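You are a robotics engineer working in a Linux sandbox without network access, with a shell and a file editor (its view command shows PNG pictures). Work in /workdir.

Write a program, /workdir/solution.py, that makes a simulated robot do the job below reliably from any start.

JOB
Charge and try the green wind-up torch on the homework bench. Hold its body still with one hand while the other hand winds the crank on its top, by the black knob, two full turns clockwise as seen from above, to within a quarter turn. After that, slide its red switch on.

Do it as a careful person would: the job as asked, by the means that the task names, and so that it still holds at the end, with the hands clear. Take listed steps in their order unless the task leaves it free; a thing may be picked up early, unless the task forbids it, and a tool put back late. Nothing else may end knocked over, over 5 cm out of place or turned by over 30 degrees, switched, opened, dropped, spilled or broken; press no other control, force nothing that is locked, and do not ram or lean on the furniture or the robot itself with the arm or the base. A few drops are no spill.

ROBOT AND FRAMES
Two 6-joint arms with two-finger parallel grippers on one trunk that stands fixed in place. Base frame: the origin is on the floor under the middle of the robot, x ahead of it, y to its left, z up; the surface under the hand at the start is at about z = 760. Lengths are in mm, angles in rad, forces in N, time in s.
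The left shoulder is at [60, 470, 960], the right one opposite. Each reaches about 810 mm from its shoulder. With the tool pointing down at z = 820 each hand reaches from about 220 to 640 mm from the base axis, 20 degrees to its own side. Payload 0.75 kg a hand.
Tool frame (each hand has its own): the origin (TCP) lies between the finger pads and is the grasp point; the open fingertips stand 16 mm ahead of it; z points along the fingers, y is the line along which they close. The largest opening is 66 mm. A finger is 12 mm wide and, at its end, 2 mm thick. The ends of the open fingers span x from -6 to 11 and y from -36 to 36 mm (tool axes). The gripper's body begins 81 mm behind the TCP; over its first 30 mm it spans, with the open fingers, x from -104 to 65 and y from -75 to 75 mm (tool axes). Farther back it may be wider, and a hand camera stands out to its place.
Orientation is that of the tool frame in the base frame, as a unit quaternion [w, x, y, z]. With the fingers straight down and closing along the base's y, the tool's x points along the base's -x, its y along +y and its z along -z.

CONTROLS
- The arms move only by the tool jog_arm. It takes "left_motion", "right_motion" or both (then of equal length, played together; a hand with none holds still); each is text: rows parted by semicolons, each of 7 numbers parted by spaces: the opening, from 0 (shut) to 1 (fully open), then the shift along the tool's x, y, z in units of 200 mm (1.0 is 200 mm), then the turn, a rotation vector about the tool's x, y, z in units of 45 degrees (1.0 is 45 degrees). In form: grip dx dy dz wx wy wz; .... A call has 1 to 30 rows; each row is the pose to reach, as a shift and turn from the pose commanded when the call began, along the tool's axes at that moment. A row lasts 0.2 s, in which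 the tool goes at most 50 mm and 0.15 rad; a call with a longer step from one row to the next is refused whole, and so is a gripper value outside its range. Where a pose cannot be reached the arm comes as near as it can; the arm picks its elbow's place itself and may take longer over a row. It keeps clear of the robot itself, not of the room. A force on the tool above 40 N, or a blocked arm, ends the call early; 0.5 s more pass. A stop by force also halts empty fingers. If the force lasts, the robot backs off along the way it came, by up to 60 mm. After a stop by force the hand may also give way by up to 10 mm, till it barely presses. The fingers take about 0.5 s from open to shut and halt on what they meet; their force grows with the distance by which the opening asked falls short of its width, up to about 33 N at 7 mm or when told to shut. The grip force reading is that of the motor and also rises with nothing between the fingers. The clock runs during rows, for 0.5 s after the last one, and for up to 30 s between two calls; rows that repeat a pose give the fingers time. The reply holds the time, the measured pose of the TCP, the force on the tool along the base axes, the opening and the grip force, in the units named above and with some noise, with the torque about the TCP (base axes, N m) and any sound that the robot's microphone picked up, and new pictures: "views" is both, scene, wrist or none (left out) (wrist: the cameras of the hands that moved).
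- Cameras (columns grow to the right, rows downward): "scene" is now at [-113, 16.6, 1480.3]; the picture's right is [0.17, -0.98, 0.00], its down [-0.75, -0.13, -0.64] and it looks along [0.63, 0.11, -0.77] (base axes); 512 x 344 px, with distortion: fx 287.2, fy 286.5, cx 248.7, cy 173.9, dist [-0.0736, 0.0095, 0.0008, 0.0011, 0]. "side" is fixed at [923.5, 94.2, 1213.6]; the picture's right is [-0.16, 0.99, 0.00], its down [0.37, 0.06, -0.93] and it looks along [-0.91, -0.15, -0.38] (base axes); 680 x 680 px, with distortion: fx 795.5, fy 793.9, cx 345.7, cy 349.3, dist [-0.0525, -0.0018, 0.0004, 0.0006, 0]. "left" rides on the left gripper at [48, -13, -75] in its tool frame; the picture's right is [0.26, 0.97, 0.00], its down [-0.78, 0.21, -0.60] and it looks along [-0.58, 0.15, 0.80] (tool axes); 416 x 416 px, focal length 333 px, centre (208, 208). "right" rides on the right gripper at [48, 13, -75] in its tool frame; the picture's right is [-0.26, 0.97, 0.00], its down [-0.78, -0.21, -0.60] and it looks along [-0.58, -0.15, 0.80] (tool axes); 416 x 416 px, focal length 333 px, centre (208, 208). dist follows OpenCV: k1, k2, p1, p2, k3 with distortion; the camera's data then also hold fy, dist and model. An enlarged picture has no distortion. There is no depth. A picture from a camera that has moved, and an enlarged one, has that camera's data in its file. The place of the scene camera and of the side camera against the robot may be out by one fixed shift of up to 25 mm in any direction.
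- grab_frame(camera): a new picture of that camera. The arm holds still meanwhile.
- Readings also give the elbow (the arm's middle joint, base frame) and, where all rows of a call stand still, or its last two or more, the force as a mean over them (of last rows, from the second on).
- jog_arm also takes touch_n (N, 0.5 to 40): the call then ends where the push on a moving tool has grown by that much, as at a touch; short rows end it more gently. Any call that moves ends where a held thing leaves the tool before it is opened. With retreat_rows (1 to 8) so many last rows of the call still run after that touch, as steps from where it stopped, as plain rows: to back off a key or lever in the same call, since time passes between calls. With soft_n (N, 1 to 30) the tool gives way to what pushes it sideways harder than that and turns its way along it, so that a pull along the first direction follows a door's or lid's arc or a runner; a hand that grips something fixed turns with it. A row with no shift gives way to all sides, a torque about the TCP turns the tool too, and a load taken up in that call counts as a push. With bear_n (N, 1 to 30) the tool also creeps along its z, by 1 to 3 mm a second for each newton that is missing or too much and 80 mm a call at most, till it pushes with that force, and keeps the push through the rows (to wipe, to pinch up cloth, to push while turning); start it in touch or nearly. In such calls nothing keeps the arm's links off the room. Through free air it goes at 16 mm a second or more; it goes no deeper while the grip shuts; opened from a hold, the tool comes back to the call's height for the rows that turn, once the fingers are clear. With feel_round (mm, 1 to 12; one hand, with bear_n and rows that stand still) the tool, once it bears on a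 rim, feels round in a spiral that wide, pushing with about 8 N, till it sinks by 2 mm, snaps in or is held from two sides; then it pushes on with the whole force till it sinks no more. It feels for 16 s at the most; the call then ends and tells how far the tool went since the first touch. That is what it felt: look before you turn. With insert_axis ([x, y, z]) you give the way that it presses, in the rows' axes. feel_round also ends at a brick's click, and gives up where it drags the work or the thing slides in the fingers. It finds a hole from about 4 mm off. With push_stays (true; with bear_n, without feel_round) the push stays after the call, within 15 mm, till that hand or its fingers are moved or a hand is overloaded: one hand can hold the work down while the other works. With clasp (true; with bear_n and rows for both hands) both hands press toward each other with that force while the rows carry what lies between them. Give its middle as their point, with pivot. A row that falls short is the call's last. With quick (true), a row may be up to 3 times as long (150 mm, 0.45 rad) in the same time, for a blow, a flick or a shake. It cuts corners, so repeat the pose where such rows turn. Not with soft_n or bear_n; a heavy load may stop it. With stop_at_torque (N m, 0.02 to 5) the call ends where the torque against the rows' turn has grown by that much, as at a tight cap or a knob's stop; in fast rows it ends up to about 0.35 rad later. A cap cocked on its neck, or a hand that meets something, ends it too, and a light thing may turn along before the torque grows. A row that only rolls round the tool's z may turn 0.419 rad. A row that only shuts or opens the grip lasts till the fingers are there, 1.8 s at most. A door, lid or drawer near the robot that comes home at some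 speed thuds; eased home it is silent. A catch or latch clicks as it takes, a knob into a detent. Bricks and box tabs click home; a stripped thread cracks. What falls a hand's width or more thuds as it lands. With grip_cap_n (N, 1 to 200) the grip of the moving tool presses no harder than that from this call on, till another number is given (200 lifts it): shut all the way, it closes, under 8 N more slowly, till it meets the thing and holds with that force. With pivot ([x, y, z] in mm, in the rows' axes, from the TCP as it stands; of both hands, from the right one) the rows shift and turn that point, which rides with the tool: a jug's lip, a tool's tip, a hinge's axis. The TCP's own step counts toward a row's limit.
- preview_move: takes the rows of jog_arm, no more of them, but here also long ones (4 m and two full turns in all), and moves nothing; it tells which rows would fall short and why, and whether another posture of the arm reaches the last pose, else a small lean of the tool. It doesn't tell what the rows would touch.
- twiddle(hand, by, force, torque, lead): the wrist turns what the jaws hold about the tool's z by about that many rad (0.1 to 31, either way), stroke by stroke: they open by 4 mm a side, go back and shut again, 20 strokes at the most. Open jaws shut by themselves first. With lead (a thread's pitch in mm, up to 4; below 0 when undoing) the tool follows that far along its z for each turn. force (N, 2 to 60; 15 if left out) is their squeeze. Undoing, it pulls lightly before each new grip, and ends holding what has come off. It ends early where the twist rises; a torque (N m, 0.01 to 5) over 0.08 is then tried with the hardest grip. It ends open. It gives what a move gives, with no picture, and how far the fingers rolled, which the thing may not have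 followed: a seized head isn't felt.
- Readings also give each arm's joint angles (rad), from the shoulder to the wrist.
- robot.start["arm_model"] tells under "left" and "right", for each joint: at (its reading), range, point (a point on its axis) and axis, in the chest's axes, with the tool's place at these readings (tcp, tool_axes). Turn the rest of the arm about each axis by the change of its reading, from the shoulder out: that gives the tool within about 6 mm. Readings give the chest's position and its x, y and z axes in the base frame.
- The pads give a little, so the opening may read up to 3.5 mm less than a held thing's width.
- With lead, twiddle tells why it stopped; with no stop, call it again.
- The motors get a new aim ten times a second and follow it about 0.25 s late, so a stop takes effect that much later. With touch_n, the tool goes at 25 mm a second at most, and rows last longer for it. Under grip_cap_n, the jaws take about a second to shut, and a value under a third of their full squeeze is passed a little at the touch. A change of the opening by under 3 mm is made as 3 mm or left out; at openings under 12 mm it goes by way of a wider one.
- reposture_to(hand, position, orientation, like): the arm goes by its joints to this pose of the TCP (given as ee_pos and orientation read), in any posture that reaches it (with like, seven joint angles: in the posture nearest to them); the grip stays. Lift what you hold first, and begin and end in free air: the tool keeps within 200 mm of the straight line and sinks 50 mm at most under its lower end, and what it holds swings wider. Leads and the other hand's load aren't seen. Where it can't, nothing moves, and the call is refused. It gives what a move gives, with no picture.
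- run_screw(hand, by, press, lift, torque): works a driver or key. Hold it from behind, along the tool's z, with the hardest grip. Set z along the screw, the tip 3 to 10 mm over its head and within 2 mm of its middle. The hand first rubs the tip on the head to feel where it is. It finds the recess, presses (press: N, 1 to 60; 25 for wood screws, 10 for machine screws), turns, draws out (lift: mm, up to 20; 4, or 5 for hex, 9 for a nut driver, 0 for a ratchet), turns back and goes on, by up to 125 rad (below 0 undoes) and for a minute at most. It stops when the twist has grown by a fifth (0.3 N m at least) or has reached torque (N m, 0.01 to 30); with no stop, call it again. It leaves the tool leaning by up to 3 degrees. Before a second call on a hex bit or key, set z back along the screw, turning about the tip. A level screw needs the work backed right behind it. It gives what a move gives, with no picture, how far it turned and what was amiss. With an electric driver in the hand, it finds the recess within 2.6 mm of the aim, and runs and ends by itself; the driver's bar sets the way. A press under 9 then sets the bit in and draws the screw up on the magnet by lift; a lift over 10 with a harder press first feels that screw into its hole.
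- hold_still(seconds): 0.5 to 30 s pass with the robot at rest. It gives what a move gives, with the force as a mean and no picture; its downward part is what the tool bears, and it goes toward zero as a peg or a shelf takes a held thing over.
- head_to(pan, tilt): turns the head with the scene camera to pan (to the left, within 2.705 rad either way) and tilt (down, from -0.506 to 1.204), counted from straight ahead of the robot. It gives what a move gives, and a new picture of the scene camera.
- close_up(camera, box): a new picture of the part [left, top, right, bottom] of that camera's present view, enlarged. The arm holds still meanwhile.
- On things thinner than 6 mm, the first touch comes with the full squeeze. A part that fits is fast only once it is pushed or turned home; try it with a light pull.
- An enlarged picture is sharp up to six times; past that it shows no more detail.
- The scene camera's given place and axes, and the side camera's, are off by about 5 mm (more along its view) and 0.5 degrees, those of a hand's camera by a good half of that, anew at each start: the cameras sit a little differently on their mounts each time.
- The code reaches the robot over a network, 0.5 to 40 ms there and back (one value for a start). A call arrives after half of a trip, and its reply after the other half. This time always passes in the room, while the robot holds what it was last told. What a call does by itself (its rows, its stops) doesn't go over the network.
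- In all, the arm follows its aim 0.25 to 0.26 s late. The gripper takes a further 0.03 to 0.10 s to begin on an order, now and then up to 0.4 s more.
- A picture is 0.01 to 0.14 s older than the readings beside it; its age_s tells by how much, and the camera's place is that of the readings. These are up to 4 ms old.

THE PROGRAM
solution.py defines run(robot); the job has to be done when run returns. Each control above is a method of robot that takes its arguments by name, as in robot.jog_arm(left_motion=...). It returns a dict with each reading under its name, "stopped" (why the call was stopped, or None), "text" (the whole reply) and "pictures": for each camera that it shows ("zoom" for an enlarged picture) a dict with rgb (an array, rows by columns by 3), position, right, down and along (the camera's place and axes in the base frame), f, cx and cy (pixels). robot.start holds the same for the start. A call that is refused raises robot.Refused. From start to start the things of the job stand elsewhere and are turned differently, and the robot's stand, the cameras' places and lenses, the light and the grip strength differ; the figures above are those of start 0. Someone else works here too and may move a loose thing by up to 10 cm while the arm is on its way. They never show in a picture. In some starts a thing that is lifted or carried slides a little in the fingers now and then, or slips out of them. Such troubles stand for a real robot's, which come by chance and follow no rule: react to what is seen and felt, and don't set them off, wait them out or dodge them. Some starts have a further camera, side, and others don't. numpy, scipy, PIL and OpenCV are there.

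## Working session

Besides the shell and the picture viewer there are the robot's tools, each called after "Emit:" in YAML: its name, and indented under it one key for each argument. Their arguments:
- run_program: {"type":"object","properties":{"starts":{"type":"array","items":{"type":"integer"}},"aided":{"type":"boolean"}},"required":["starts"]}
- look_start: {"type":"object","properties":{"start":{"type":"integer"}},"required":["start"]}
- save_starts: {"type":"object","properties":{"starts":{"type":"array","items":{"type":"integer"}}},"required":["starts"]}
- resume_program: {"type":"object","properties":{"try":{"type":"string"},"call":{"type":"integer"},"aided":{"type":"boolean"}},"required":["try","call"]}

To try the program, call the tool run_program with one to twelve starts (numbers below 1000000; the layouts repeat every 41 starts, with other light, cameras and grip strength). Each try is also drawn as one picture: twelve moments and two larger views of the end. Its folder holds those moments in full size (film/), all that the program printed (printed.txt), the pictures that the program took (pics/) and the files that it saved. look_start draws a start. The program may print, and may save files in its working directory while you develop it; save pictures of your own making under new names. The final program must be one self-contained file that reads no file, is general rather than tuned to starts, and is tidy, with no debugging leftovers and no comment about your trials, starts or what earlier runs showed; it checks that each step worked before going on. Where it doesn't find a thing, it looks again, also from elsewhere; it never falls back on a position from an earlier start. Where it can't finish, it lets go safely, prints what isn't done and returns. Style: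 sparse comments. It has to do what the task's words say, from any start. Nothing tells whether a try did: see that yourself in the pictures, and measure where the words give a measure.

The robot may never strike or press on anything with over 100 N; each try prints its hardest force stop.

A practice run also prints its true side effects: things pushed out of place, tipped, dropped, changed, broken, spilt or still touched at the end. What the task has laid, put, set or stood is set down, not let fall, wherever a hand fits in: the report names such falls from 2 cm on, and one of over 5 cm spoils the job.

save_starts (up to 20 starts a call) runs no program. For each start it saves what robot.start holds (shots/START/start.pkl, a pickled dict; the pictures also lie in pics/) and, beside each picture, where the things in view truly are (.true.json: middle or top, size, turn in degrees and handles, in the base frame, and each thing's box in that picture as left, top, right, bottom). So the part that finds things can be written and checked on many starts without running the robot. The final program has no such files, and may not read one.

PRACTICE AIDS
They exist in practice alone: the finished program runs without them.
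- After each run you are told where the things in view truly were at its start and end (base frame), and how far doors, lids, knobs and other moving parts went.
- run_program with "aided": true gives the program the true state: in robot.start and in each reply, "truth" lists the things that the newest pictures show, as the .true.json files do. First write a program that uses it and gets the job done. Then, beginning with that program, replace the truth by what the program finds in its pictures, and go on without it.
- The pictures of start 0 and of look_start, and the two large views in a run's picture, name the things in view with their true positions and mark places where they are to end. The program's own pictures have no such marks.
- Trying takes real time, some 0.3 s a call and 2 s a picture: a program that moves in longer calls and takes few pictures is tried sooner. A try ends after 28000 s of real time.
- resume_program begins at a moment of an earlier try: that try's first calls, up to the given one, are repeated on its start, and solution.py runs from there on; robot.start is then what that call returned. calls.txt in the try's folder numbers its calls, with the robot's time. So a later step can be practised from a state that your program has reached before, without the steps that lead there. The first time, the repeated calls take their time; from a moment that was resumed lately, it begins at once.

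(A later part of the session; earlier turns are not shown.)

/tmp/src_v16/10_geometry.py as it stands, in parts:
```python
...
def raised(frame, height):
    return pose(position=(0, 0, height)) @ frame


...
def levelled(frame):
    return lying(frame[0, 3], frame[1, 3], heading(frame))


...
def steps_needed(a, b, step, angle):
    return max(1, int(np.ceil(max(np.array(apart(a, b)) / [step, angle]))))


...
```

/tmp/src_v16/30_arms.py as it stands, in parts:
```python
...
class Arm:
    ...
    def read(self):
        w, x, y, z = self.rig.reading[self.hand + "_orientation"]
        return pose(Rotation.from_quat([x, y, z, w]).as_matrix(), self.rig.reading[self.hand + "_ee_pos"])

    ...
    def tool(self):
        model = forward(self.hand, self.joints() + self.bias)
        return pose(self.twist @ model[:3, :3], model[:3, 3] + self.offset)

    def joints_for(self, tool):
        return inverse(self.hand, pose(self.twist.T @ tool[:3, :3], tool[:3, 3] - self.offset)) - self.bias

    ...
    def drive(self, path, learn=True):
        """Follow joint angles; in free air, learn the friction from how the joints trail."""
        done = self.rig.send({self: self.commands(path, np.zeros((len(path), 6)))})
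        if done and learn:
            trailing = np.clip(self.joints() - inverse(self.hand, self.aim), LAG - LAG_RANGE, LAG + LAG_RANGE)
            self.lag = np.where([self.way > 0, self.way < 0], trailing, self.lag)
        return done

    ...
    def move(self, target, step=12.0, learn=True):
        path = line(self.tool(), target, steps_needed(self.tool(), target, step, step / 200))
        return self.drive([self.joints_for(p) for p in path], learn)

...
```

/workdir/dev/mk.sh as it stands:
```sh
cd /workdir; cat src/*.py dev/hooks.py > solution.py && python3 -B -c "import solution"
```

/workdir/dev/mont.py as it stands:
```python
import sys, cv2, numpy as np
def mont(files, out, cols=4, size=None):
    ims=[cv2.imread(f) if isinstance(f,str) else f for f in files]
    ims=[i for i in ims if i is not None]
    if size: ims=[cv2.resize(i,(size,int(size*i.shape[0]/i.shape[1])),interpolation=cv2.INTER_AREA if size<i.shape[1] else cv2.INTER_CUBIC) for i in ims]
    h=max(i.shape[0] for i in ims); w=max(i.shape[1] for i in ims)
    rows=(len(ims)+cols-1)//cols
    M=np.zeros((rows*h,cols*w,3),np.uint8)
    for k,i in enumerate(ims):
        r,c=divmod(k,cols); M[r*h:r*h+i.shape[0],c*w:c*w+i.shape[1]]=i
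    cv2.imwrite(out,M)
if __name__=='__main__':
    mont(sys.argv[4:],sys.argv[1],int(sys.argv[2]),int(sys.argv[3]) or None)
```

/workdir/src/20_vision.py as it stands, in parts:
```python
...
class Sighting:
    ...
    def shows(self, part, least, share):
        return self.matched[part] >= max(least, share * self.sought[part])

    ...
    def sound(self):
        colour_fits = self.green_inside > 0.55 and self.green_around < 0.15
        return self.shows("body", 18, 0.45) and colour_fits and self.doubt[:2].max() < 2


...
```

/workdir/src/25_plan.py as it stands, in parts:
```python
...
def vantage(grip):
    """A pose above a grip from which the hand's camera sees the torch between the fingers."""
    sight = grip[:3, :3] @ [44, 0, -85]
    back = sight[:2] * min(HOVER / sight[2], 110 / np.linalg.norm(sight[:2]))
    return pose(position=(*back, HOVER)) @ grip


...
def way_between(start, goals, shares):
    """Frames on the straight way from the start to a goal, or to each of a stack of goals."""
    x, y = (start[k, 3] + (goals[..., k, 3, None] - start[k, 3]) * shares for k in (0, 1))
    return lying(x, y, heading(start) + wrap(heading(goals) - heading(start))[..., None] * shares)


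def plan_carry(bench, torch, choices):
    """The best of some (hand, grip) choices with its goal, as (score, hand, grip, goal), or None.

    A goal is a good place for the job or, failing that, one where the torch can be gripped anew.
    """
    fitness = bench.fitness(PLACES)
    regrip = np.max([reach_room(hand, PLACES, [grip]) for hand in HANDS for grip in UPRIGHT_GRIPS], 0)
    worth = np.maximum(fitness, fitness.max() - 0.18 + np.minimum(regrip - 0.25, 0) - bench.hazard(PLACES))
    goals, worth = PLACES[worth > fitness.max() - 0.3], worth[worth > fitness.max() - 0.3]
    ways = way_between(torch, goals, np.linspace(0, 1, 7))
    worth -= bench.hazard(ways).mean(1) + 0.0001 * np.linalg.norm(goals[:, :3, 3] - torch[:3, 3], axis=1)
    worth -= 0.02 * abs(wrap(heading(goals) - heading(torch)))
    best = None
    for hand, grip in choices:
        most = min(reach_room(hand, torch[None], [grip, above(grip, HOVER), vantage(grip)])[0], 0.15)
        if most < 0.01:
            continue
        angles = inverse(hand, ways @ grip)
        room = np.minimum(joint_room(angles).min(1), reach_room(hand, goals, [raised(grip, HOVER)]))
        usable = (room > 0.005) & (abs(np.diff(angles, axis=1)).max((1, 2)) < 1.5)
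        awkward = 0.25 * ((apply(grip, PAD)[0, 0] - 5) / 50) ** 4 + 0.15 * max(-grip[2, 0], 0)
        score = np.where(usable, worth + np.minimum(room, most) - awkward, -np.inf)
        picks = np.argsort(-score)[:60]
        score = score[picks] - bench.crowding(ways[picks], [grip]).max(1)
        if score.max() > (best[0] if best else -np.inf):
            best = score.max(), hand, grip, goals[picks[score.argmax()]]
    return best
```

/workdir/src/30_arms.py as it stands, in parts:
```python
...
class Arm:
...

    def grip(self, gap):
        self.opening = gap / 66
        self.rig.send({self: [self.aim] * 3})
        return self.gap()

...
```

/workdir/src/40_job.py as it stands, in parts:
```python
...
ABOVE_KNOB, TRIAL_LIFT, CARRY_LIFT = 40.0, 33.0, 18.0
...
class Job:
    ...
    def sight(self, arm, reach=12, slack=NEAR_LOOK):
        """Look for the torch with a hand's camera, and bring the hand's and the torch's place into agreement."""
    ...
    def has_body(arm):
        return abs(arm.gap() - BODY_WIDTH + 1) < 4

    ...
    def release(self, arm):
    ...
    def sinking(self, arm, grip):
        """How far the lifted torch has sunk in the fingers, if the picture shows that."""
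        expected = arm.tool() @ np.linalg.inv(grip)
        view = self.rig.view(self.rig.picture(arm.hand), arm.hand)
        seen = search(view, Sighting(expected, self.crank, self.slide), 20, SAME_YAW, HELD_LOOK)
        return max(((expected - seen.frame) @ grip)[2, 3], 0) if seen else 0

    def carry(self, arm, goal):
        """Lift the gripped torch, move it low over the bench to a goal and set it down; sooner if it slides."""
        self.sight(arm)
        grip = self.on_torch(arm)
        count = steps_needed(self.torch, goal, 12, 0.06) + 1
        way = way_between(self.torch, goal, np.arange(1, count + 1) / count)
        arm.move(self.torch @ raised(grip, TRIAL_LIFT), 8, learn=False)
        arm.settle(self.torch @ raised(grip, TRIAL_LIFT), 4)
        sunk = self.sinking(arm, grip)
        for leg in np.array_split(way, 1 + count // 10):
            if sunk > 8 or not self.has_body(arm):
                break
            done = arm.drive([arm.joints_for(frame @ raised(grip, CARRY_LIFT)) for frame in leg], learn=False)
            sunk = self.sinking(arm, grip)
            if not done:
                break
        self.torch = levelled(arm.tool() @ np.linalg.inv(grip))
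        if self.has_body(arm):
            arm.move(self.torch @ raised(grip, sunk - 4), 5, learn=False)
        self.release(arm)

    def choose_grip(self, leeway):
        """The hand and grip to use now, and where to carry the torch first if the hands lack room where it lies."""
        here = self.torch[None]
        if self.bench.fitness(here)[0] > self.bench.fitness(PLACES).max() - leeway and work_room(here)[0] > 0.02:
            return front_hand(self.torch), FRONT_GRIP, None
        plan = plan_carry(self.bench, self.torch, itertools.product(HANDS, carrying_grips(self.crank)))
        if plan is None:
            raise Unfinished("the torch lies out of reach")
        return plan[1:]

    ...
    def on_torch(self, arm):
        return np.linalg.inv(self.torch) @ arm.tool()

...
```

View /tmp/m.png

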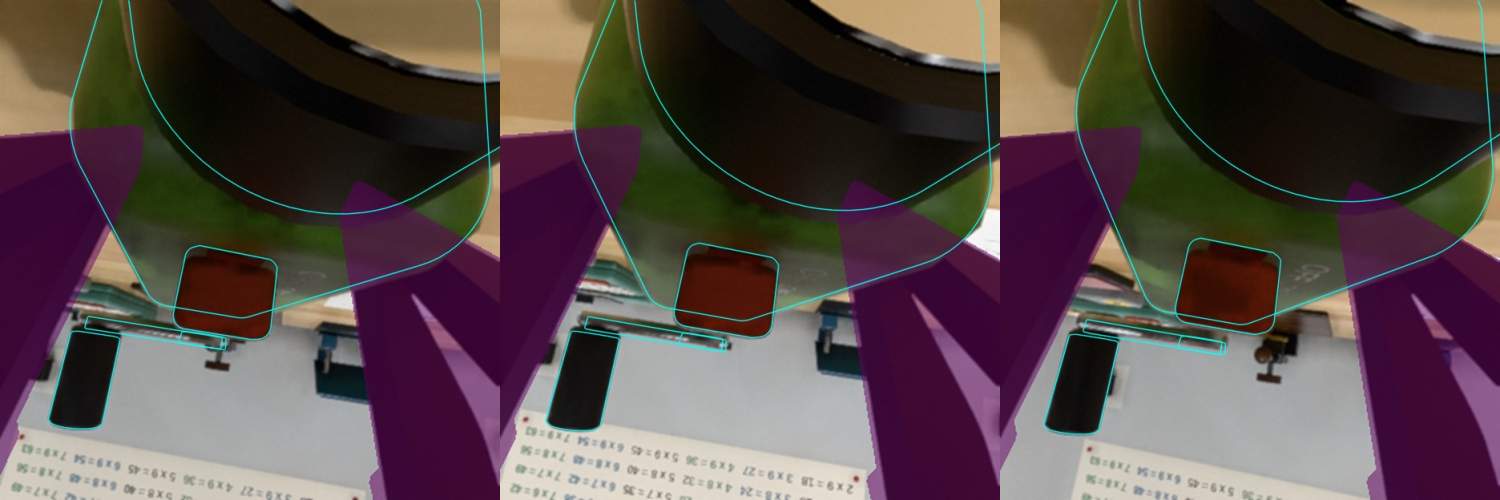

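```bash
cd /workdir && sed -n 20,40p runs/036_start31/printed.txt | cut -c1-420; sed -n 56,70p runs/036_start31/printed.txt | cut -c1-420; sed -n 92,104p runs/036_start31/printed.txt | cut -c1-420;  sed -n 126,147p runs/036_start31/printed.txt | cut -c1-420
```

```text
  l t=22.5 rows=5 tool=[506.4 -16.8 792.1] lag=[  3 -12  -9 -13  14  12] F=[1.9, -3.6, 5.6] gap=66.0/0.0   T [525.0, -27.0, 782.0] yaw -15.0 tilt 0 crank 0.0 sw 0.0
  l t=23.9 rows=3 tool=[506.2 -16.7 791.3] lag=[  3 -13  -5 -12   8  11] F=[-7.0, 12.9, 7.4] gap=54.8/28.2   T [525.0, -27.0, 782.0] yaw -15.0 tilt 0 crank 0.0 sw -0.0
>> carry left [470. -40. 760.]/-80/0
FIT 4 None
!! NOSIGHT
  l t=25.7 rows=5 tool=[502.2 -14.  809.1] lag=[ 0 50  8 -4  8 -5] F=[1.1, 0.4, -11.8] gap=54.8/27.8   T [521.0, -24.0, 800.0] yaw -15.0 tilt 1 crank 0.0 sw 0.0
  l t=26.6 rows=2 tool=[504.6 -16.  812.1] lag=[ -3  49   5 -13  11   3] F=[8.5, -13.3, -12.9] gap=54.8/27.6   T [524.0, -26.0, 803.0] yaw -15.0 tilt 1 crank 0.0 sw 0.0
  l t=27.6 rows=2 tool=[504.7 -14.6 821.2] lag=[-3 47  2 -8 -2 -3] F=[18.1, -24.4, -11.4] gap=54.8/28.3   T [524.0, -25.0, 812.0] yaw -15.0 tilt 0 crank 0.0 sw 0.0
  l t=28.5 rows=2 tool=[504.9 -15.8 824.1] lag=[-3 45 15 -3  0 -5] F=[-0.2, -0.2, -13.1] gap=54.8/28.2   T [524.0, -26.0, 815.0] yaw -15.0 tilt 0 crank 0.0 sw 0.0
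FIT 5 None
    SUNK 0
  l t=30.3 rows=7 tool=[498.7 -13.4 797.6] lag=[0 0 0 0 0 0] F=[-13.3, 19.7, 2.3] gap=54.8/27.8 stopped in row 6 (left hand): the force on the tool passed its limit at 40 N (the readings are from after the stop); the commanded pose is now the measured one ['stopped in row 6 (left hand): the force on the tool passed its limit at 40 N (the readings are from after the stop); the commanded pose is now the measured one'] 
FIT 6 None
    SUNK 0
  l t=31.7 rows=3 tool=[503.3 -16.8 792.1] lag=[ -2  -3 -22   8  14  -5] F=[3.8, -4.3, 7.0] gap=54.8/28.0   T [520.0, -30.0, 783.0] yaw -24.0 tilt 1 crank -0.0 sw 0.0
>> release left
  l t=32.5 rows=1 tool=[505.5 -19.7 797.3] lag=[ -2  17  -1   4   3 -10] F=[-9.7, 14.5, -0.3] gap=54.8/28.1   T [523.0, -33.0, 788.0] yaw -24.0 tilt 1 crank -0.0 sw 0.0
  l t=33.8 rows=3 tool=[506.7 -20.1 798.7] lag=[ -2  17  -4  13   3 -11] F=[-5.3, 8.7, -0.8] gap=65.7/0.0   T [523.0, -34.0, 782.0] yaw -24.0 tilt 0 crank -0.3 sw 0.0
  l t=35.4 rows=5 tool=[510.8 -23.3 848.1] lag=[ -2  39   4  19  -6 -18] F=[0.3, 0.3, -8.6] gap=65.7/0.0   T [523.0, -34.0, 782.0] yaw -24.0 tilt 0 crank -0.3 sw 0.0
  l t=36.3 rows=2 tool=[510.2 -23.4 870. ] lag=[ -3  38   7  20  -7 -18] F=[0.4, 1.1, -8.3] gap=65.7/0.0   T [523.0, -34.0, 782.0] yaw -24.0 tilt 0 crank -0.3 sw 0.0
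>> inspect left [-16.5   0.   32.7]/-180/-30
  l t=49.6 rows=5 tool=[505.4 -25.5 791.5] lag=[ -3   2 -23   2  13  -1] F=[-3.6, 3.8, 5.8] gap=65.7/0.1   T [523.0, -34.0, 782.0] yaw -24.0 tilt 0 crank -0.3 sw 0.0
  l t=51.0 rows=3 tool=[505.5 -25.5 791. ] lag=[ -3   3 -24   2  13  -1] F=[1.6, -2.7, 6.1] gap=54.8/28.0   T [523.0, -34.0, 783.0] yaw -24.0 tilt 0 crank -0.3 sw 0.0
>> carry left [470.  20. 760.]/-100/0
FIT 10 [521.9 -31.5 759.8] yaw -23.6 tilt [-0.8 -0.1] crank -97.3 slide 0.4 [43, 39, 0, 44, 12] [81, 73, 0, 70, 35] [0.2 0.1 0.  0.1 0.1 0.1 1.  0.3] g 0.86 0.00 0.2s
    corr left [-5.5 -1.1  2.2] [ 0.5 -1.7 -0. ]
  l t=52.8 rows=5 tool=[502.6 -20.8 800.2] lag=[-2 87 -7 -4  6  3] F=[19.8, -25.1, -18.9] gap=54.8/27.9   T [520.0, -29.0, 790.0] yaw -24.0 tilt 2 crank -0.3 sw 0.0
  l t=53.6 rows=2 tool=[500.7 -20.2 797.2] lag=[0 0 0 0 0 0] F=[-8.3, 9.2, -2.5] gap=54.8/27.9 stopped in row 2 (left hand): the force on the tool passed its limit at 40 N (the readings are from after the stop); the commanded pose is now the measured one ['stopped in row 2 (left hand): the force on the tool passed its limit at 40 N (the readings are from after the stop); the commanded pose is now the measured one'] T
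FIT 11 [515.6 -25.6 765.3] yaw -23.8 tilt [ 1.6 -1.7] crank -92.9 slide 0.5 [52, 40, 0, 44, 13] [78, 73, 0, 70, 35] [0.2 0.1 0.  0.1 0.1 0.1 1.  0.3] g 0.88 0.01 0.2s
    SUNK 0
  l t=54.9 rows=8 tool=[501.9 -14.8 796.8] lag=[0 0 0 0 0 0] F=[-18.7, 21.8, 0.1] gap=54.8/27.6 stopped in row 3 (left hand): the force on the tool passed its limit at 40 N (the readings are from after the stop); the commanded pose is now the measured one ['stopped in row 3 (left hand): the force on the tool passed its limit at 40 N (the readings are from after the stop); the commanded pose is now the measured one'] 
FIT 12 [516.6 -21.7 764.4] yaw -26.8 tilt [-0.4 -0.7] crank -97.3 slide 0.3 [52, 45, 0, 38, 18] [83, 74, 0, 68, 34] [0.2 0.  0.  0.1 0.1 0.1 0.9 0.3] g 0.90 0.01 0.2s
    SUNK 1.0054059707337493
  l t=56.1 rows=2 tool=[500.6 -16.  791.8] lag=[ -3  42 -20   7   9  -6] F=[18.9, -22.8, -5.1] gap=54.8/28.1   T [517.0, -26.0, 783.0] yaw -28.0 tilt 0 crank -0.3 sw 0.0
>> release left
  l t=56.9 rows=1 tool=[500.8 -16.  791.7] lag=[-5 25 -9  9  2 -9] F=[14.2, -17.6, -2.9] gap=54.8/27.9   T [517.0, -26.0, 782.0] yaw -28.0 tilt 0 crank -0.3 sw 0.0
>> carry left [470.  20. 760.]/-100/0
FIT 16 [515.2 -25.  760.2] yaw -27.0 tilt [-0.5 -0.1] crank -93.8 slide 0.6 [59, 39, 0, 39, 17] [83, 73, 1, 69, 35] [0.2 0.1 0.  0.1 0.1 0.1 1.  0.3] g 0.90 0.02 0.2s
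    corr left [-6.  -1.8  1.4] [ 0.7 -1.5 -0. ]
  l t=77.5 rows=5 tool=[495.8 -14.6 805.8] lag=[-5 60 -2  4  4 -7] F=[0.9, -1.3, -13.1] gap=54.8/27.4   T [513.0, -23.0, 796.0] yaw -28.0 tilt 2 crank -0.3 sw 0.0
  l t=78.4 rows=2 tool=[496.2 -15.  806.8] lag=[-4 60 -6 -3 16  0] F=[1.6, -1.6, -11.0] gap=54.8/28.0   T [513.0, -24.0, 797.0] yaw -28.0 tilt 2 crank -0.3 sw 0.0
  l t=79.5 rows=2 tool=[494.9 -12.7 803. ] lag=[0 0 0 0 0 0] F=[-14.8, 17.1, -2.6] gap=54.8/28.2 stopped in row 2 (left hand): the force on the tool passed its limit at 40 N (the readings are from after the stop); the commanded pose is now the measured one ['stopped in row 2 (left hand): the force on the tool passed its limit at 40 N (the readings are from after the stop); the commanded pose is now the measured one']
FIT 17 [509.2 -18.9 770.4] yaw -26.8 tilt [ 1.3 -1.4] crank -93.6 slide 0.4 [55, 37, 0, 40, 19] [84, 73, 0, 69, 35] [0.2 0.  0.  0.1 0.1 0.1 0.9 0.3] g 0.90 0.02 0.2s
    SUNK 0
  l t=80.8 rows=8 tool=[496.9  -8.4 796.8] lag=[0 0 0 0 0 0] F=[-16.8, 20.0, -0.2] gap=54.8/27.9 stopped in row 3 (left hand): the force on the tool passed its limit at 40 N (the readings are from after the stop); the commanded pose is now the measured one ['stopped in row 3 (left hand): the force on the tool passed its limit at 40 N (the readings are from after the stop); the commanded pose is now the measured one']
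FIT 18 [510.7 -16.4 763.6] yaw -30.4 tilt [ 0.  -0.3] crank -90.4 slide -0.2 [55, 52, 0, 38, 6] [86, 74, 1, 70, 35] [0.2 0.  0.  0.1 0.1 0.1 1.1 0.3] g 0.91 0.03 0.2s
    SUNK 0.6766860894967427
  l t=82.0 rows=2 tool=[497.   -8.2 793. ] lag=[-4 43 -5  9 -1 -8] F=[18.8, -22.3, -8.3] gap=54.8/27.5   T [513.0, -19.0, 783.0] yaw -31.0 tilt 1 crank -0.3 sw 0.0
>> release left
  l t=101.3 rows=2 tool=[495.5  -7.  789.7] lag=[-2 35  2  3 -7  6] F=[11.2, -11.1, -7.8] gap=65.7/0.2   T [514.0, -19.0, 782.0] yaw -31.0 tilt 0 crank -0.3 sw 0.0
  l t=102.3 rows=2 tool=[494.6  -6.3 789.8] lag=[-2 37  4  0 -2  8] F=[5.0, -5.4, -8.7] gap=65.7/0.0   T [514.0, -19.0, 782.0] yaw -31.0 tilt 0 crank -0.3 sw 0.0
  l t=103.6 rows=3 tool=[494.4  -6.3 790. ] lag=[-3 37  5  5 -1  0] F=[5.2, -5.0, -3.4] gap=54.8/28.3   T [515.0, -18.0, 783.0] yaw -32.0 tilt 0 crank -0.3 sw 0.0
>> carry left [470.  20. 760.]/-100/0
FIT 22 [511.4 -15.4 760.7] yaw -31.1 tilt [-0.9 -0.1] crank -88.8 slide 0.9 [56, 37, 0, 42, 5] [86, 72, 2, 70, 35] [0.1 0.1 0.1 0.1 0.1 0.1 1.  0.2] g 0.89 0.04 0.2s
    corr left [-7.  -1.9  1. ] [ 0.5 -1.3 -0. ]
  l t=105.4 rows=5 tool=[492.8  -4.2 812.4] lag=[-3 52 17  1 -5  0] F=[1.6, -1.1, -13.8] gap=54.8/28.0   T [513.0, -15.0, 806.0] yaw -31.0 tilt 1 crank -0.3 sw 0.0
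  l t=106.4 rows=2 tool=[493.7  -5.1 815.7] lag=[-4 50  9  3  5 -3] F=[0.2, 1.4, -12.2] gap=54.8/28.0   T [514.0, -16.0, 809.0] yaw -31.0 tilt 1 crank -0.3 sw 0.0
  l t=107.3 rows=2 tool=[493.9  -6.2 821.8] lag=[-4 49  6  0  1 -5] F=[20.5, -24.9, -9.1] gap=54.8/27.9   T [514.0, -17.0, 815.0] yaw -32.0 tilt 0 crank -0.3 sw 0.0
FIT 23 [510.2 -15.6 792.6] yaw -31.1 tilt [ 0.3 -0. ] crank -90.0 slide 0.6 [49, 36, 0, 47, 12] [85, 72, 1, 69, 35] [0.1 0.1 0.1 0.1 0.1 0.1 0.9 0.2] g 0.89 0.07 0.2s
    SUNK 0
  l t=110.0 rows=8 tool=[485.   11.5 808.6] lag=[-6 48  5 -2 -9  7] F=[18.3, -18.3, -12.8] gap=54.8/27.7   T [498.0, -5.0, 800.0] yaw -57.0 tilt 1 crank -0.3 sw 0.0
FIT 24 [495.8  -3.9 779.3] yaw -56.7 tilt [-0.3  0.3] crank -88.0 slide 0.0 [56, 40, 0, 57, 15] [87, 73, 1, 69, 35] [0.1 0.1 0.  0.1 0.1 0.1 0.8 0.3] g 0.87 0.05 0.2s
    SUNK 0
  l t=112.1 rows=7 tool=[478.4  27.5 804.7] lag=[-5 -4 13  7 -7 -2] F=[-13.3, 10.4, 1.3] gap=54.8/28.1   T [485.0, 10.0, 794.0] yaw -79.0 tilt 1 crank -0.3 sw 0.0
FIT 25 [482.6   9.8 775. ] yaw -78.4 tilt [ 0.1 -0.2] crank -88.9 slide -0.1 [61, 41, 0, 57, 7] [86, 73, 1, 69, 35] [0.1 0.1 0.1 0.1 0.1 0.1 0.9 0.2] g 0.92 0.04 0.2s
    SUNK 0.12479442845272401
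  l t=114.3 rows=7 tool=[471.2  38.7 804.6] lag=[ -7  -6  19   3 -10   1] F=[-19.9, 14.6, -0.6] gap=54.8/28.6   T [472.0, 23.0, 793.0] yaw -101.0 tilt 2 crank -0.3 sw 0.0
FIT 26 [468.2  21.  775.3] yaw -100.5 tilt [0.4 0. ] crank -85.7 slide -0.6 [64, 47, 0, 0, 20] [86, 74, 1, 68, 35] [0.1 0.1 0.1 0.1 0.1 0.1 2.  0.2] g 0.93 0.08 0.2s
    SUNK 0
  l t=115.9 rows=4 tool=[473.3  37.3 793.5] lag=[ -6 -20   0   4   7   2] F=[-8.9, 7.4, 10.8] gap=54.8/28.0   T [473.0, 21.0, 783.0] yaw -101.0 tilt 0 crank -0.3 sw 0.0
>> release left
```

```bash
cd /workdir && cat dev/tv.py | head -20; time python3 dev/tp3.py 2>&1 | cut -c1-230
```

```text
import sys,pickle,json,time; sys.path.insert(0,'/workdir/dev')
exec("".join(open("/workdir/src/"+f).read() for f in sorted(__import__("os").listdir("/workdir/src")) if f[0] in "123"))
from mont import mont
np.set_printoptions(precision=2, suppress=True, linewidth=200)
def toolpose(s,h):
    q=s[h+'_orientation']; return pose(Rotation.from_quat([*q[1:],q[0]]).as_matrix(),s[h+'_ee_pos'])
def draw(view,s,k=2):
    im=np.clip(view.rgb,0,255).astype(np.uint8)[...,::-1].copy(); im[view.hidden]=im[view.hidden]//2+np.array([50,0,50],np.uint8)
    im=cv2.resize(im,None,fx=k,fy=k,interpolation=cv2.INTER_CUBIC)
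    if s is not None:
      for n,P in torch_parts(s.frame,s.crank,s.slide).items():
        uv=view.project(view.facing(P)); H=cv2.convexHull(np.round((uv*k+(k-1)/2)*16).astype(np.int32)); cv2.polylines(im,[H],True,(255,255,0),1,cv2.LINE_AA,4)
    return im
ALL=rad(np.arange(0,360,10.)); CR=rad(np.arange(0,360,4.))
if __name__=='__main__':
    Dm=np.load('dev/camoff.npy'); E=[]
    for i in range(41):
        s=pickle.load(open(f'shots/{i}/start.pkl','rb')); t0=time.time()
        T={t['name']:t for t in json.load(open(f'shots/{i}/pics/000_scene.true.json'))['things']}['wind-up torch']
        offs=[mount_offset(View(s['pictures'][h]),toolpose(s,h),66) for h in HANDS]; t1=time.time()
58
 0 [385. -29.] -164 best 0.24 | r x-15 t0 q3 0.94 ->[410. -60.] -90 | fit 0.24 room 0.26 [40, 50, 50, 50, 50, 50, 50, 40] q3 1.16 room 0.18 front q3 1.20
 1 [436.  60.]   78 best 0.24 | | fit 0.21 room 0.21 [50, 60, 60, 60, 60, 50, 50] q3 1.04 room 0.20 front q3 1.16
 2 [525. -38.] -114 best 0.24 | r x43 t40 q3 1.54 ->[455.   0.] -100 | fit 0.24 room 0.24 [40, 40, 40, 40, 40, 40, 40, 40, 40, 40] q3 1.03 room 0.18 front q3 1.15
 3 [393. -39.]  150 best 0.24 | r x0 t10 q3 1.04 ->[395. -20.] 90 | fit 0.24 room 0.28 [50, 50, 40, 40, 40, 40, 40, 50, 40] q3 0.98 room 0.17 front q3 1.57
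 4 [426.  59.] -136 best 0.24 | l x0 t20 q3 1.04 ->[455.  40.] -100 | fit 0.24 room 0.24 [40, 40, 40, 30, 30, 30, 30, 40, 40, 40, 40] q3 1.00 room 0.18 front q3 1.31
 5 [ 379. -461.]  -40 best -0.06 | r x0 t10 q3 2.33 ->[ 470. -180.] -45 r x0 t10 q3 1.41 ->[ 470. -180.] -45 r x0 t10 q3 1.41 ->[ 470. -180.] -45 r x0 t10 q3 1.41 ->[ 470. -180.] -45 | fit -0.14 room -0.14 [50, 50, 40, 30, 30, 30,
 6 [454. -70.]  -46 best 0.24 | r x-15 t0 q3 0.95 ->[410. -60.] -90 | fit 0.24 room 0.26 [40, 50, 50, 50, 50, 50, 50, 40] q3 1.16 room 0.18 front q3 1.20
 7 [405.  78.]  150 best 0.24 | l x-15 t0 q3 1.13 ->[425.  80.] 80 | fit 0.21 room 0.21 [60, 60, 60, 60, 60, 60, 60] q3 1.01 room 0.18 front q3 1.08
 8 [537. -41.] -120 best 0.24 | r x43 t40 q3 1.54 ->[470.  20.] -100 | fit 0.24 room 0.24 [40, 50, 40, 30, 30, 30, 40, 40, 40, 40] q3 0.98 room 0.16 front q3 1.15
 9 [536.  18.]  -90 best 0.24 | l x-15 t45 q3 1.01 ->[470.  20.] -100 | fit 0.24 room 0.24 [40, 50, 40, 30, 30, 30, 40, 40, 40, 40] q3 0.98 room 0.16 front q3 1.15
10 [431. 159.]   29 best 0.24 | l x0 t-10 q3 1.54 ->[455.  60.] -100 | fit 0.21 room 0.21 [50, 30, 30, 30, 30, 30, 30, 30, 40, 40, 40] q3 0.96 room 0.16 front q3 1.38
11 [ 427. -112.]   -2 best 0.24 | r x-15 t0 q3 1.36 ->[410. -60.] -90 | fit 0.24 room 0.26 [40, 50, 50, 50, 50, 50, 50, 40] q3 1.16 room 0.18 front q3 1.20
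12 [350.  23.]   90 best 0.24 | | fit 0.23 room 0.23 [40, 40, 40, 40, 40, 40, 40, 40, 40, 40] q3 1.34 room 0.18 front q3 1.56
13 [372. 129.]  164 best 0.24 | l x0 t10 q3 1.41 ->[380.  80.] 90 | fit 0.24 room 0.26 [50, 50, 40, 40, 40, 50, 50, 50] q3 1.40 room 0.18 front q3 1.19
14 [383. -64.]  146 best 0.24 | r x0 t10 q3 1.25 ->[380. -60.] 90 | fit 0.24 room 0.27 [30, 40, 50, 40, 40, 40, 40, 40, 40, 30] q3 0.97 room 0.17 front q3 1.76
15 [490.  69.] -107 best 0.24 | l x0 t30 q3 1.05 ->[455.  40.] -100 | fit 0.24 room 0.24 [40, 40, 40, 30, 30, 30, 30, 40, 40, 40, 40] q3 1.00 room 0.18 front q3 1.31
16 [513. -25.]  -36 best 0.24 | l x-15 t-30 q3 1.00 ->[470.  20.] -100 | fit 0.24 room 0.24 [40, 50, 40, 30, 30, 30, 40, 40, 40, 40] q3 0.98 room 0.16 front q3 1.15
17 [455. -44.]   27 best 0.24 | r x0 t-10 q3 1.05 ->[425. -40.] 90 | fit 0.24 room 0.26 [40, 40, 50, 50, 40, 50, 40, 40, 40] q3 0.97 room 0.17 front q3 1.52
18 [466. 100.]  152 best 0.24 | l x-15 t0 q3 0.90 ->[410.  60.] 90 | fit 0.24 room 0.24 [50, 50, 50, 40, 50, 50, 50, 50] q3 1.16 room 0.17 front q3 1.16
19 [362. -27.]  115 best 0.24 | r x0 t10 q3 1.29 ->[380. -20.] 90 | fit 0.24 room 0.26 [50, 50, 40, 40, 40, 40, 40, 50, 50] q3 0.98 room 0.17 front q3 1.62
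20 [425. -83.]  -73 best 0.24 | l x0 t40 q3 1.19 ->[455. -40.] -80 | fit 0.24 room 0.25 [60, 60, 50, 40, 50, 50, 60] q3 0.97 room 0.17 front q3 1.18
21 [454.   9.]  -48 best 0.24 | l x0 t-20 q3 1.15 ->[440.  20.] -90 | fit 0.24 room 0.26 [50, 50, 40, 40, 40, 40, 50, 50, 50] q3 0.98 room 0.17 front q3 1.42
22 [453. 130.] -126 best 0.19 | l x0 t40 q3 1.23 ->[455.  40.] -100 | fit 0.19 room 0.24 [40, 40, 40, 30, 30, 30, 30, 40, 40, 40, 40] q3 1.00 room 0.18 front q3 1.31
23 [508. -29.] -102 best 0.12 | r x43 t40 q3 1.46 ->[485. -40.] -80 | fit 0.12 room 0.18 [60, 50, 40, 30, 30, 40, 50, 50, 60] q3 0.97 room 0.17 front q3 1.02
24 [337. 132.]   54 best 0.20 | l x0 t10 q3 1.66 ->[380. 120.] 80 | fit 0.18 room 0.18 [60, 60, 60, 60, 60, 60, 60] q3 1.34 room 0.18 front q3 1.03
25 [454.  41.]  -42 best 0.24 | l x0 t-10 q3 1.05 ->[425.  40.] -90 | fit 0.24 room 0.26 [50, 50, 40, 40, 30, 40, 50, 40, 50] q3 0.97 room 0.17 front q3 1.55
26 [390.  18.] -111 best 0.24 | l x0 t30 q3 1.33 ->[455.  20.] -100 | fit 0.24 room 0.25 [40, 50, 40, 30, 30, 30, 40, 40, 40, 40] q3 0.99 room 0.17 front q3 1.24
27 [499. 227.]  -57 best 0.24 | l x0 t40 q3 1.95 ->[425. -20.] -90 | fit 0.24 room 0.31 [50, 50, 50, 50, 50, 50, 40, 40] q3 0.99 room 0.17 front q3 1.32
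28 [431.  80.]  -92 best 0.24 | | fit 0.17 room 0.17 [50, 30, 20, 20, 20, 20, 20, 30, 30, 30, 40, 50, 50] q3 0.96 room 0.16 front q3 1.63
29 [488. 254.]  -32 best 0.22 | l x-15 t0 q3 1.56 ->[395.  80.] -90 | fit 0.21 room 0.24 [50, 40, 40, 30, 30, 30, 40, 40, 40, 40] q3 1.00 room 0.17 front q3 1.79
30 [388.  -7.] -134 best 0.24 | l x0 t40 q3 0.91 ->[395.   0.] -90 | fit 0.24 room 0.29 [40, 50, 50, 50, 50, 40, 40, 40, 40] q3 0.99 room 0.17 front q3 1.52
31 [525. -27.]  -14 best 0.24 | l x-15 t-40 q3 0.95 ->[455. -40.] -80 | fit 0.24 room 0.25 [60, 60, 50, 40, 50, 50, 60] q3 0.97 room 0.17 front q3 1.18
32 [443. -64.]  -62 best 0.24 | l x0 t40 q3 1.27 ->[455. -40.] -80 | fit 0.24 room 0.25 [60, 60, 50, 40, 50, 50, 60] q3 0.97 room 0.17 front q3 1.18
33 [437. -50.] -149 best 0.24 | r x43 t45 q3 1.96 ->[ 440. -100.] -165 r x-15 t0 q3 1.08 ->[425. -40.] 90 | fit 0.24 room 0.26 [40, 40, 50, 50, 40, 50, 40, 40, 40] q3 0.97 room 0.17 front q3 1.52
34 [387.  89.]  -22 best 0.24 | l x-15 t0 q3 1.43 ->[380.  80.] -90 | fit 0.24 room 0.26 [40, 40, 40, 30, 30, 30, 40, 40, 40, 40] q3 1.02 room 0.17 front q3 1.84
35 [ 429. -107.]  176 best 0.24 | r x0 t10 q3 1.09 ->[425. -40.] 90 | fit 0.24 room 0.26 [40, 40, 50, 50, 40, 50, 40, 40, 40] q3 0.97 room 0.17 front q3 1.52
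36 [437. 112.]   -4 best 0.24 | l x-15 t0 q3 1.32 ->[410.  60.] -90 | fit 0.24 room 0.25 [50, 40, 40, 30, 30, 40, 40, 40, 40, 50] q3 0.97 room 0.17 front q3 1.67
37 [392.  22.]   57 best 0.24 | r x-15 t-10 q3 1.09 ->[380.  20.] 90 | fit 0.24 room 0.27 [50, 50, 40, 40, 40, 40, 40, 50, 50] q3 1.18 room 0.18 front q3 1.47
38 [406. -10.]  -92 best 0.24 | l x0 t30 q3 1.33 ->[470.  20.] -100 | fit 0.24 room 0.24 [40, 50, 40, 30, 30, 30, 40, 40, 40, 40] q3 0.98 room 0.16 front q3 1.15
39 [523. -66.]  180 best 0.24 | r x43 t40 q3 1.44 ->[410. 120.] -135 l x0 t20 q3 1.39 ->[455.  40.] -100 | fit 0.24 room 0.24 [40, 40, 40, 30, 30, 30, 30, 40, 40, 40, 40] q3 1.00 room 0.18 front q3 1.31
40 [416. -43.]   96 best 0.24 | | fit 0.24 room 0.24 [40, 40, 50, 40, 40, 40, 40, 40, 40] q3 0.96 room 0.16 front q3 1.51
real	0m47.450s
user	0m44.815s
sys	0m2.124s
```

```bash
cd /workdir && cp -r src /tmp/src_v17 && python3 - <<'EOF'
import re
p='src/40_job.py'; s=open(p).read()
old=s[s.index("    def carry(self, arm, goal):"):s.index("    def choose_grip(")]
new='''    def carry(self, arm, goal):
        """Lift the gripped torch, move it low over the bench to a goal and set it down; sooner if it slides."""
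        self.sight(arm)
        grip = self.on_torch(arm)
        sag = arm.lift(self.torch @ raised(grip, TRIAL_LIFT))
        arrived, stops = False, 0
        while True:
            sunk = self.sinking(arm, grip)
            self.torch = levelled(arm.tool() @ np.linalg.inv(grip))
            if arrived or stops > 4 or sunk > 8 or not self.has_body(arm):
                break
            count = steps_needed(self.torch, goal, 12, 0.06) * (1 + (stops > 0))
            leg = way_between(self.torch, goal, np.arange(1, min(count, 9) + 1) / count)
            done = arm.drive([arm.joints_for(frame @ raised(grip, CARRY_LIFT + sag)) for frame in leg], learn=False)
            arrived, stops = done and count == len(leg), stops + (not done)
        for _ in range(2):
            if not self.has_body(arm) or arm.move(self.torch @ raised(grip, sunk - 4), 5, learn=False):
                break
        self.release(arm)

'''
s=s.replace(old,new); open(p,'w').write(s)
p='src/30_arms.py'; s=open(p).read()
s=s.replace('''    def grip(self, gap):''','''    def lift(self, target):
        """Take a load up to a pose; gives how much higher the hand has to aim for its weight."""
        sag = 0.0
        for _ in range(5):
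            done = self.move(raised(target, sag), 6, learn=False)
            lacking = target[2, 3] - self.tool()[2, 3]
            if lacking < 4:
                break
            sag = min(sag + lacking * done, 25)
        return sag

    def grip(self, gap):''')
open(p,'w').write(s)
p='src/20_vision.py'; s=open(p).read()
s=s.replace('''        return self.shows("body", 18, 0.45) and colour_fits and self.doubt[:2].max() < 2''','''        share = 0.3 if sum(self.matched.values()) > 0.5 * sum(self.sought.values()) else 0.45
        return self.shows("body", 18, share) and colour_fits and self.doubt[:2].max() < 2''')
open(p,'w').write(s)
p='src/25_plan.py'; s=open(p).read()
s=s.replace("vantage(grip)])[0], 0.15)","vantage(grip)])[0], 0.25)")
open(p,'w').write(s)
EOF
sh dev/mk.sh; python3 dev/tp3.py 2>&1 | cut -c1-130
```

```text
58
 0 [385. -29.] -164 best 0.24 | r x-15 t0 q3 0.94 ->[410. -60.] -90 | fit 0.24 room 0.26 [40, 50, 50, 50, 50, 50, 50, 40] q3 1.16 
 1 [436.  60.]   78 best 0.24 | | fit 0.21 room 0.21 [50, 60, 60, 60, 60, 50, 50] q3 1.04 room 0.20 front q3 1.16
 2 [525. -38.] -114 best 0.24 | r x43 t40 q3 1.54 ->[455.   0.] -100 | fit 0.24 room 0.24 [40, 40, 40, 40, 40, 40, 40, 40, 40, 40]
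 3 [393. -39.]  150 best 0.24 | r x-15 t0 q3 1.07 ->[395. -20.] 90 | fit 0.24 room 0.28 [50, 50, 40, 40, 40, 40, 40, 50, 40] q3 0.
 4 [426.  59.] -136 best 0.24 | l x0 t20 q3 1.04 ->[455.  40.] -100 | fit 0.24 room 0.24 [40, 40, 40, 30, 30, 30, 30, 40, 40, 40, 
 5 [ 379. -461.]  -40 best -0.06 | r x0 t40 q3 2.54 ->[ 470. -180.] -45 r x0 t10 q3 1.41 ->[ 470. -180.] -45 r x0 t10 q3 1.41 ->[ 
 6 [454. -70.]  -46 best 0.24 | r x-15 t0 q3 0.95 ->[410. -60.] -90 | fit 0.24 room 0.26 [40, 50, 50, 50, 50, 50, 50, 40] q3 1.16 
 7 [405.  78.]  150 best 0.24 | l x-15 t0 q3 1.13 ->[425.  80.] 80 | fit 0.21 room 0.21 [60, 60, 60, 60, 60, 60, 60] q3 1.01 room 
 8 [537. -41.] -120 best 0.24 | r x50 t30 q3 1.43 ->[470.  20.] -100 | fit 0.24 room 0.24 [40, 50, 40, 30, 30, 30, 40, 40, 40, 40]
 9 [536.  18.]  -90 best 0.24 | l x-15 t45 q3 1.01 ->[470.  20.] -100 | fit 0.24 room 0.24 [40, 50, 40, 30, 30, 30, 40, 40, 40, 40
10 [431. 159.]   29 best 0.24 | l x-15 t-20 q3 1.60 ->[455.  60.] -100 | fit 0.21 room 0.21 [50, 30, 30, 30, 30, 30, 30, 30, 40, 4
11 [ 427. -112.]   -2 best 0.24 | r x-15 t0 q3 1.36 ->[ 410. -100.] -80 | fit 0.20 room 0.20 [60, 60, 60, 60, 60, 60, 60] q3 1.15 
12 [350.  23.]   90 best 0.24 | | fit 0.23 room 0.23 [40, 40, 40, 40, 40, 40, 40, 40, 40, 40] q3 1.34 room 0.18 front q3 1.56
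13 [372. 129.]  164 best 0.24 | l x0 t10 q3 1.41 ->[365. 100.] 90 | fit 0.23 room 0.23 [50, 50, 40, 40, 40, 50, 50, 50] q3 1.53 ro
14 [383. -64.]  146 best 0.24 | r x0 t10 q3 1.25 ->[380. -60.] 90 | fit 0.24 room 0.27 [30, 40, 50, 40, 40, 40, 40, 40, 40, 30] q3
15 [490.  69.] -107 best 0.24 | l x-15 t40 q3 1.12 ->[455.  40.] -100 | fit 0.24 room 0.24 [40, 40, 40, 30, 30, 30, 30, 40, 40, 40
16 [513. -25.]  -36 best 0.24 | l x-15 t-30 q3 1.00 ->[470.  20.] -100 | fit 0.24 room 0.24 [40, 50, 40, 30, 30, 30, 40, 40, 40, 4
17 [455. -44.]   27 best 0.24 | r x0 t-20 q3 1.29 ->[425. -40.] 90 | fit 0.24 room 0.26 [40, 40, 50, 50, 40, 50, 40, 40, 40] q3 0.
18 [466. 100.]  152 best 0.24 | l x-15 t0 q3 0.90 ->[410.  60.] 90 | fit 0.24 room 0.24 [50, 50, 50, 40, 50, 50, 50, 50] q3 1.16 r
19 [362. -27.]  115 best 0.24 | r x0 t20 q3 1.38 ->[380. -20.] 90 | fit 0.24 room 0.26 [50, 50, 40, 40, 40, 40, 40, 50, 50] q3 0.9
20 [425. -83.]  -73 best 0.24 | l x0 t40 q3 1.19 ->[455. -40.] -80 | fit 0.24 room 0.25 [60, 60, 50, 40, 50, 50, 60] q3 0.97 room 
21 [454.   9.]  -48 best 0.24 | l x-15 t-20 q3 1.25 ->[425.  20.] -90 | fit 0.24 room 0.29 [50, 50, 40, 40, 40, 40, 50, 40, 50] q3
22 [453. 130.] -126 best 0.19 | l x0 t40 q3 1.23 ->[455.  40.] -100 | fit 0.19 room 0.24 [40, 40, 40, 30, 30, 30, 30, 40, 40, 40, 
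23 [508. -29.] -102 best 0.12 | r x43 t40 q3 1.46 ->[485. -40.] -80 | fit 0.12 room 0.18 [60, 50, 40, 30, 30, 40, 50, 50, 60] q3 0
24 [337. 132.]   54 best 0.20 | l x0 t10 q3 1.66 ->[380. 120.] 80 | fit 0.18 room 0.18 [60, 60, 60, 60, 60, 60, 60] q3 1.34 room 0
25 [454.  41.]  -42 best 0.24 | l x0 t-20 q3 1.30 ->[425.  40.] -90 | fit 0.24 room 0.26 [50, 50, 40, 40, 30, 40, 50, 40, 50] q3 0
26 [390.  18.] -111 best 0.24 | l x0 t40 q3 1.39 ->[455.  20.] -100 | fit 0.24 room 0.25 [40, 50, 40, 30, 30, 30, 40, 40, 40, 40] 
27 [499. 227.]  -57 best 0.24 | l x0 t10 q3 1.57 ->[410.  60.] -90 | fit 0.23 room 0.25 [50, 40, 40, 30, 30, 40, 40, 40, 40, 50] q
28 [431.  80.]  -92 best 0.24 | | fit 0.17 room 0.17 [50, 30, 20, 20, 20, 20, 20, 30, 30, 30, 40, 50, 50] q3 0.96 room 0.16 front 
29 [488. 254.]  -32 best 0.22 | l x-15 t0 q3 1.56 ->[395.  80.] -90 | fit 0.21 room 0.24 [50, 40, 40, 30, 30, 30, 40, 40, 40, 40] 
30 [388.  -7.] -134 best 0.24 | l x0 t40 q3 0.91 ->[395.   0.] -90 | fit 0.24 room 0.29 [40, 50, 50, 50, 50, 40, 40, 40, 40] q3 0.
31 [525. -27.]  -14 best 0.24 | l x-15 t45 q3 1.06 ->[455. 120.] -14 l x-15 t-20 q3 1.64 ->[455.  60.] -100 | fit 0.21 room 0.21 [
32 [443. -64.]  -62 best 0.24 | r x43 t40 q3 1.21 ->[455. -40.] -80 | fit 0.24 room 0.25 [60, 60, 50, 40, 50, 50, 60] q3 0.97 room
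33 [437. -50.] -149 best 0.24 | r x43 t45 q3 1.96 ->[ 440. -100.] -165 r x-15 t0 q3 1.08 ->[425. -40.] 90 | fit 0.24 room 0.26 [40
34 [387.  89.]  -22 best 0.24 | l x-15 t0 q3 1.43 ->[380.  80.] -90 | fit 0.24 room 0.26 [40, 40, 40, 30, 30, 30, 40, 40, 40, 40] 
35 [ 429. -107.]  176 best 0.24 | r x-15 t0 q3 1.20 ->[410. -60.] 90 | fit 0.24 room 0.25 [30, 40, 50, 50, 40, 40, 40, 30, 30, 30]
36 [437. 112.]   -4 best 0.24 | l x0 t-10 q3 1.42 ->[410.  60.] -90 | fit 0.24 room 0.25 [50, 40, 40, 30, 30, 40, 40, 40, 40, 50] 
37 [392.  22.]   57 best 0.24 | r x-15 t-20 q3 1.33 ->[380.  20.] 90 | fit 0.24 room 0.27 [50, 50, 40, 40, 40, 40, 40, 50, 50] q3 
38 [406. -10.]  -92 best 0.24 | l x0 t40 q3 1.45 ->[470.   0.] -90 | fit 0.23 room 0.23 [50, 50, 40, 40, 30, 40, 40, 50, 50] q3 0.
39 [523. -66.]  180 best 0.24 | r x43 t40 q3 1.44 ->[ 440. -100.] 165 r x-15 t0 q3 1.13 ->[410. -60.] 90 | fit 0.23 room 0.25 [30,
40 [416. -43.]   96 best 0.24 | | fit 0.24 room 0.24 [40, 40, 50, 40, 40, 40, 40, 40, 40] q3 0.96 room 0.16 front q3 1.51
```

```bash
cd /workdir && python3 - <<'EOF'
p='src/40_job.py'; s=open(p).read()
s=s.replace('''        arrived, stops = False, 0
        while True:
''','''        arrived, stops = False, 0
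        for _ in range(30):
''')
open(p,'w').write(s)
EOF
sh dev/mk.sh
```

```text
(no output)
```

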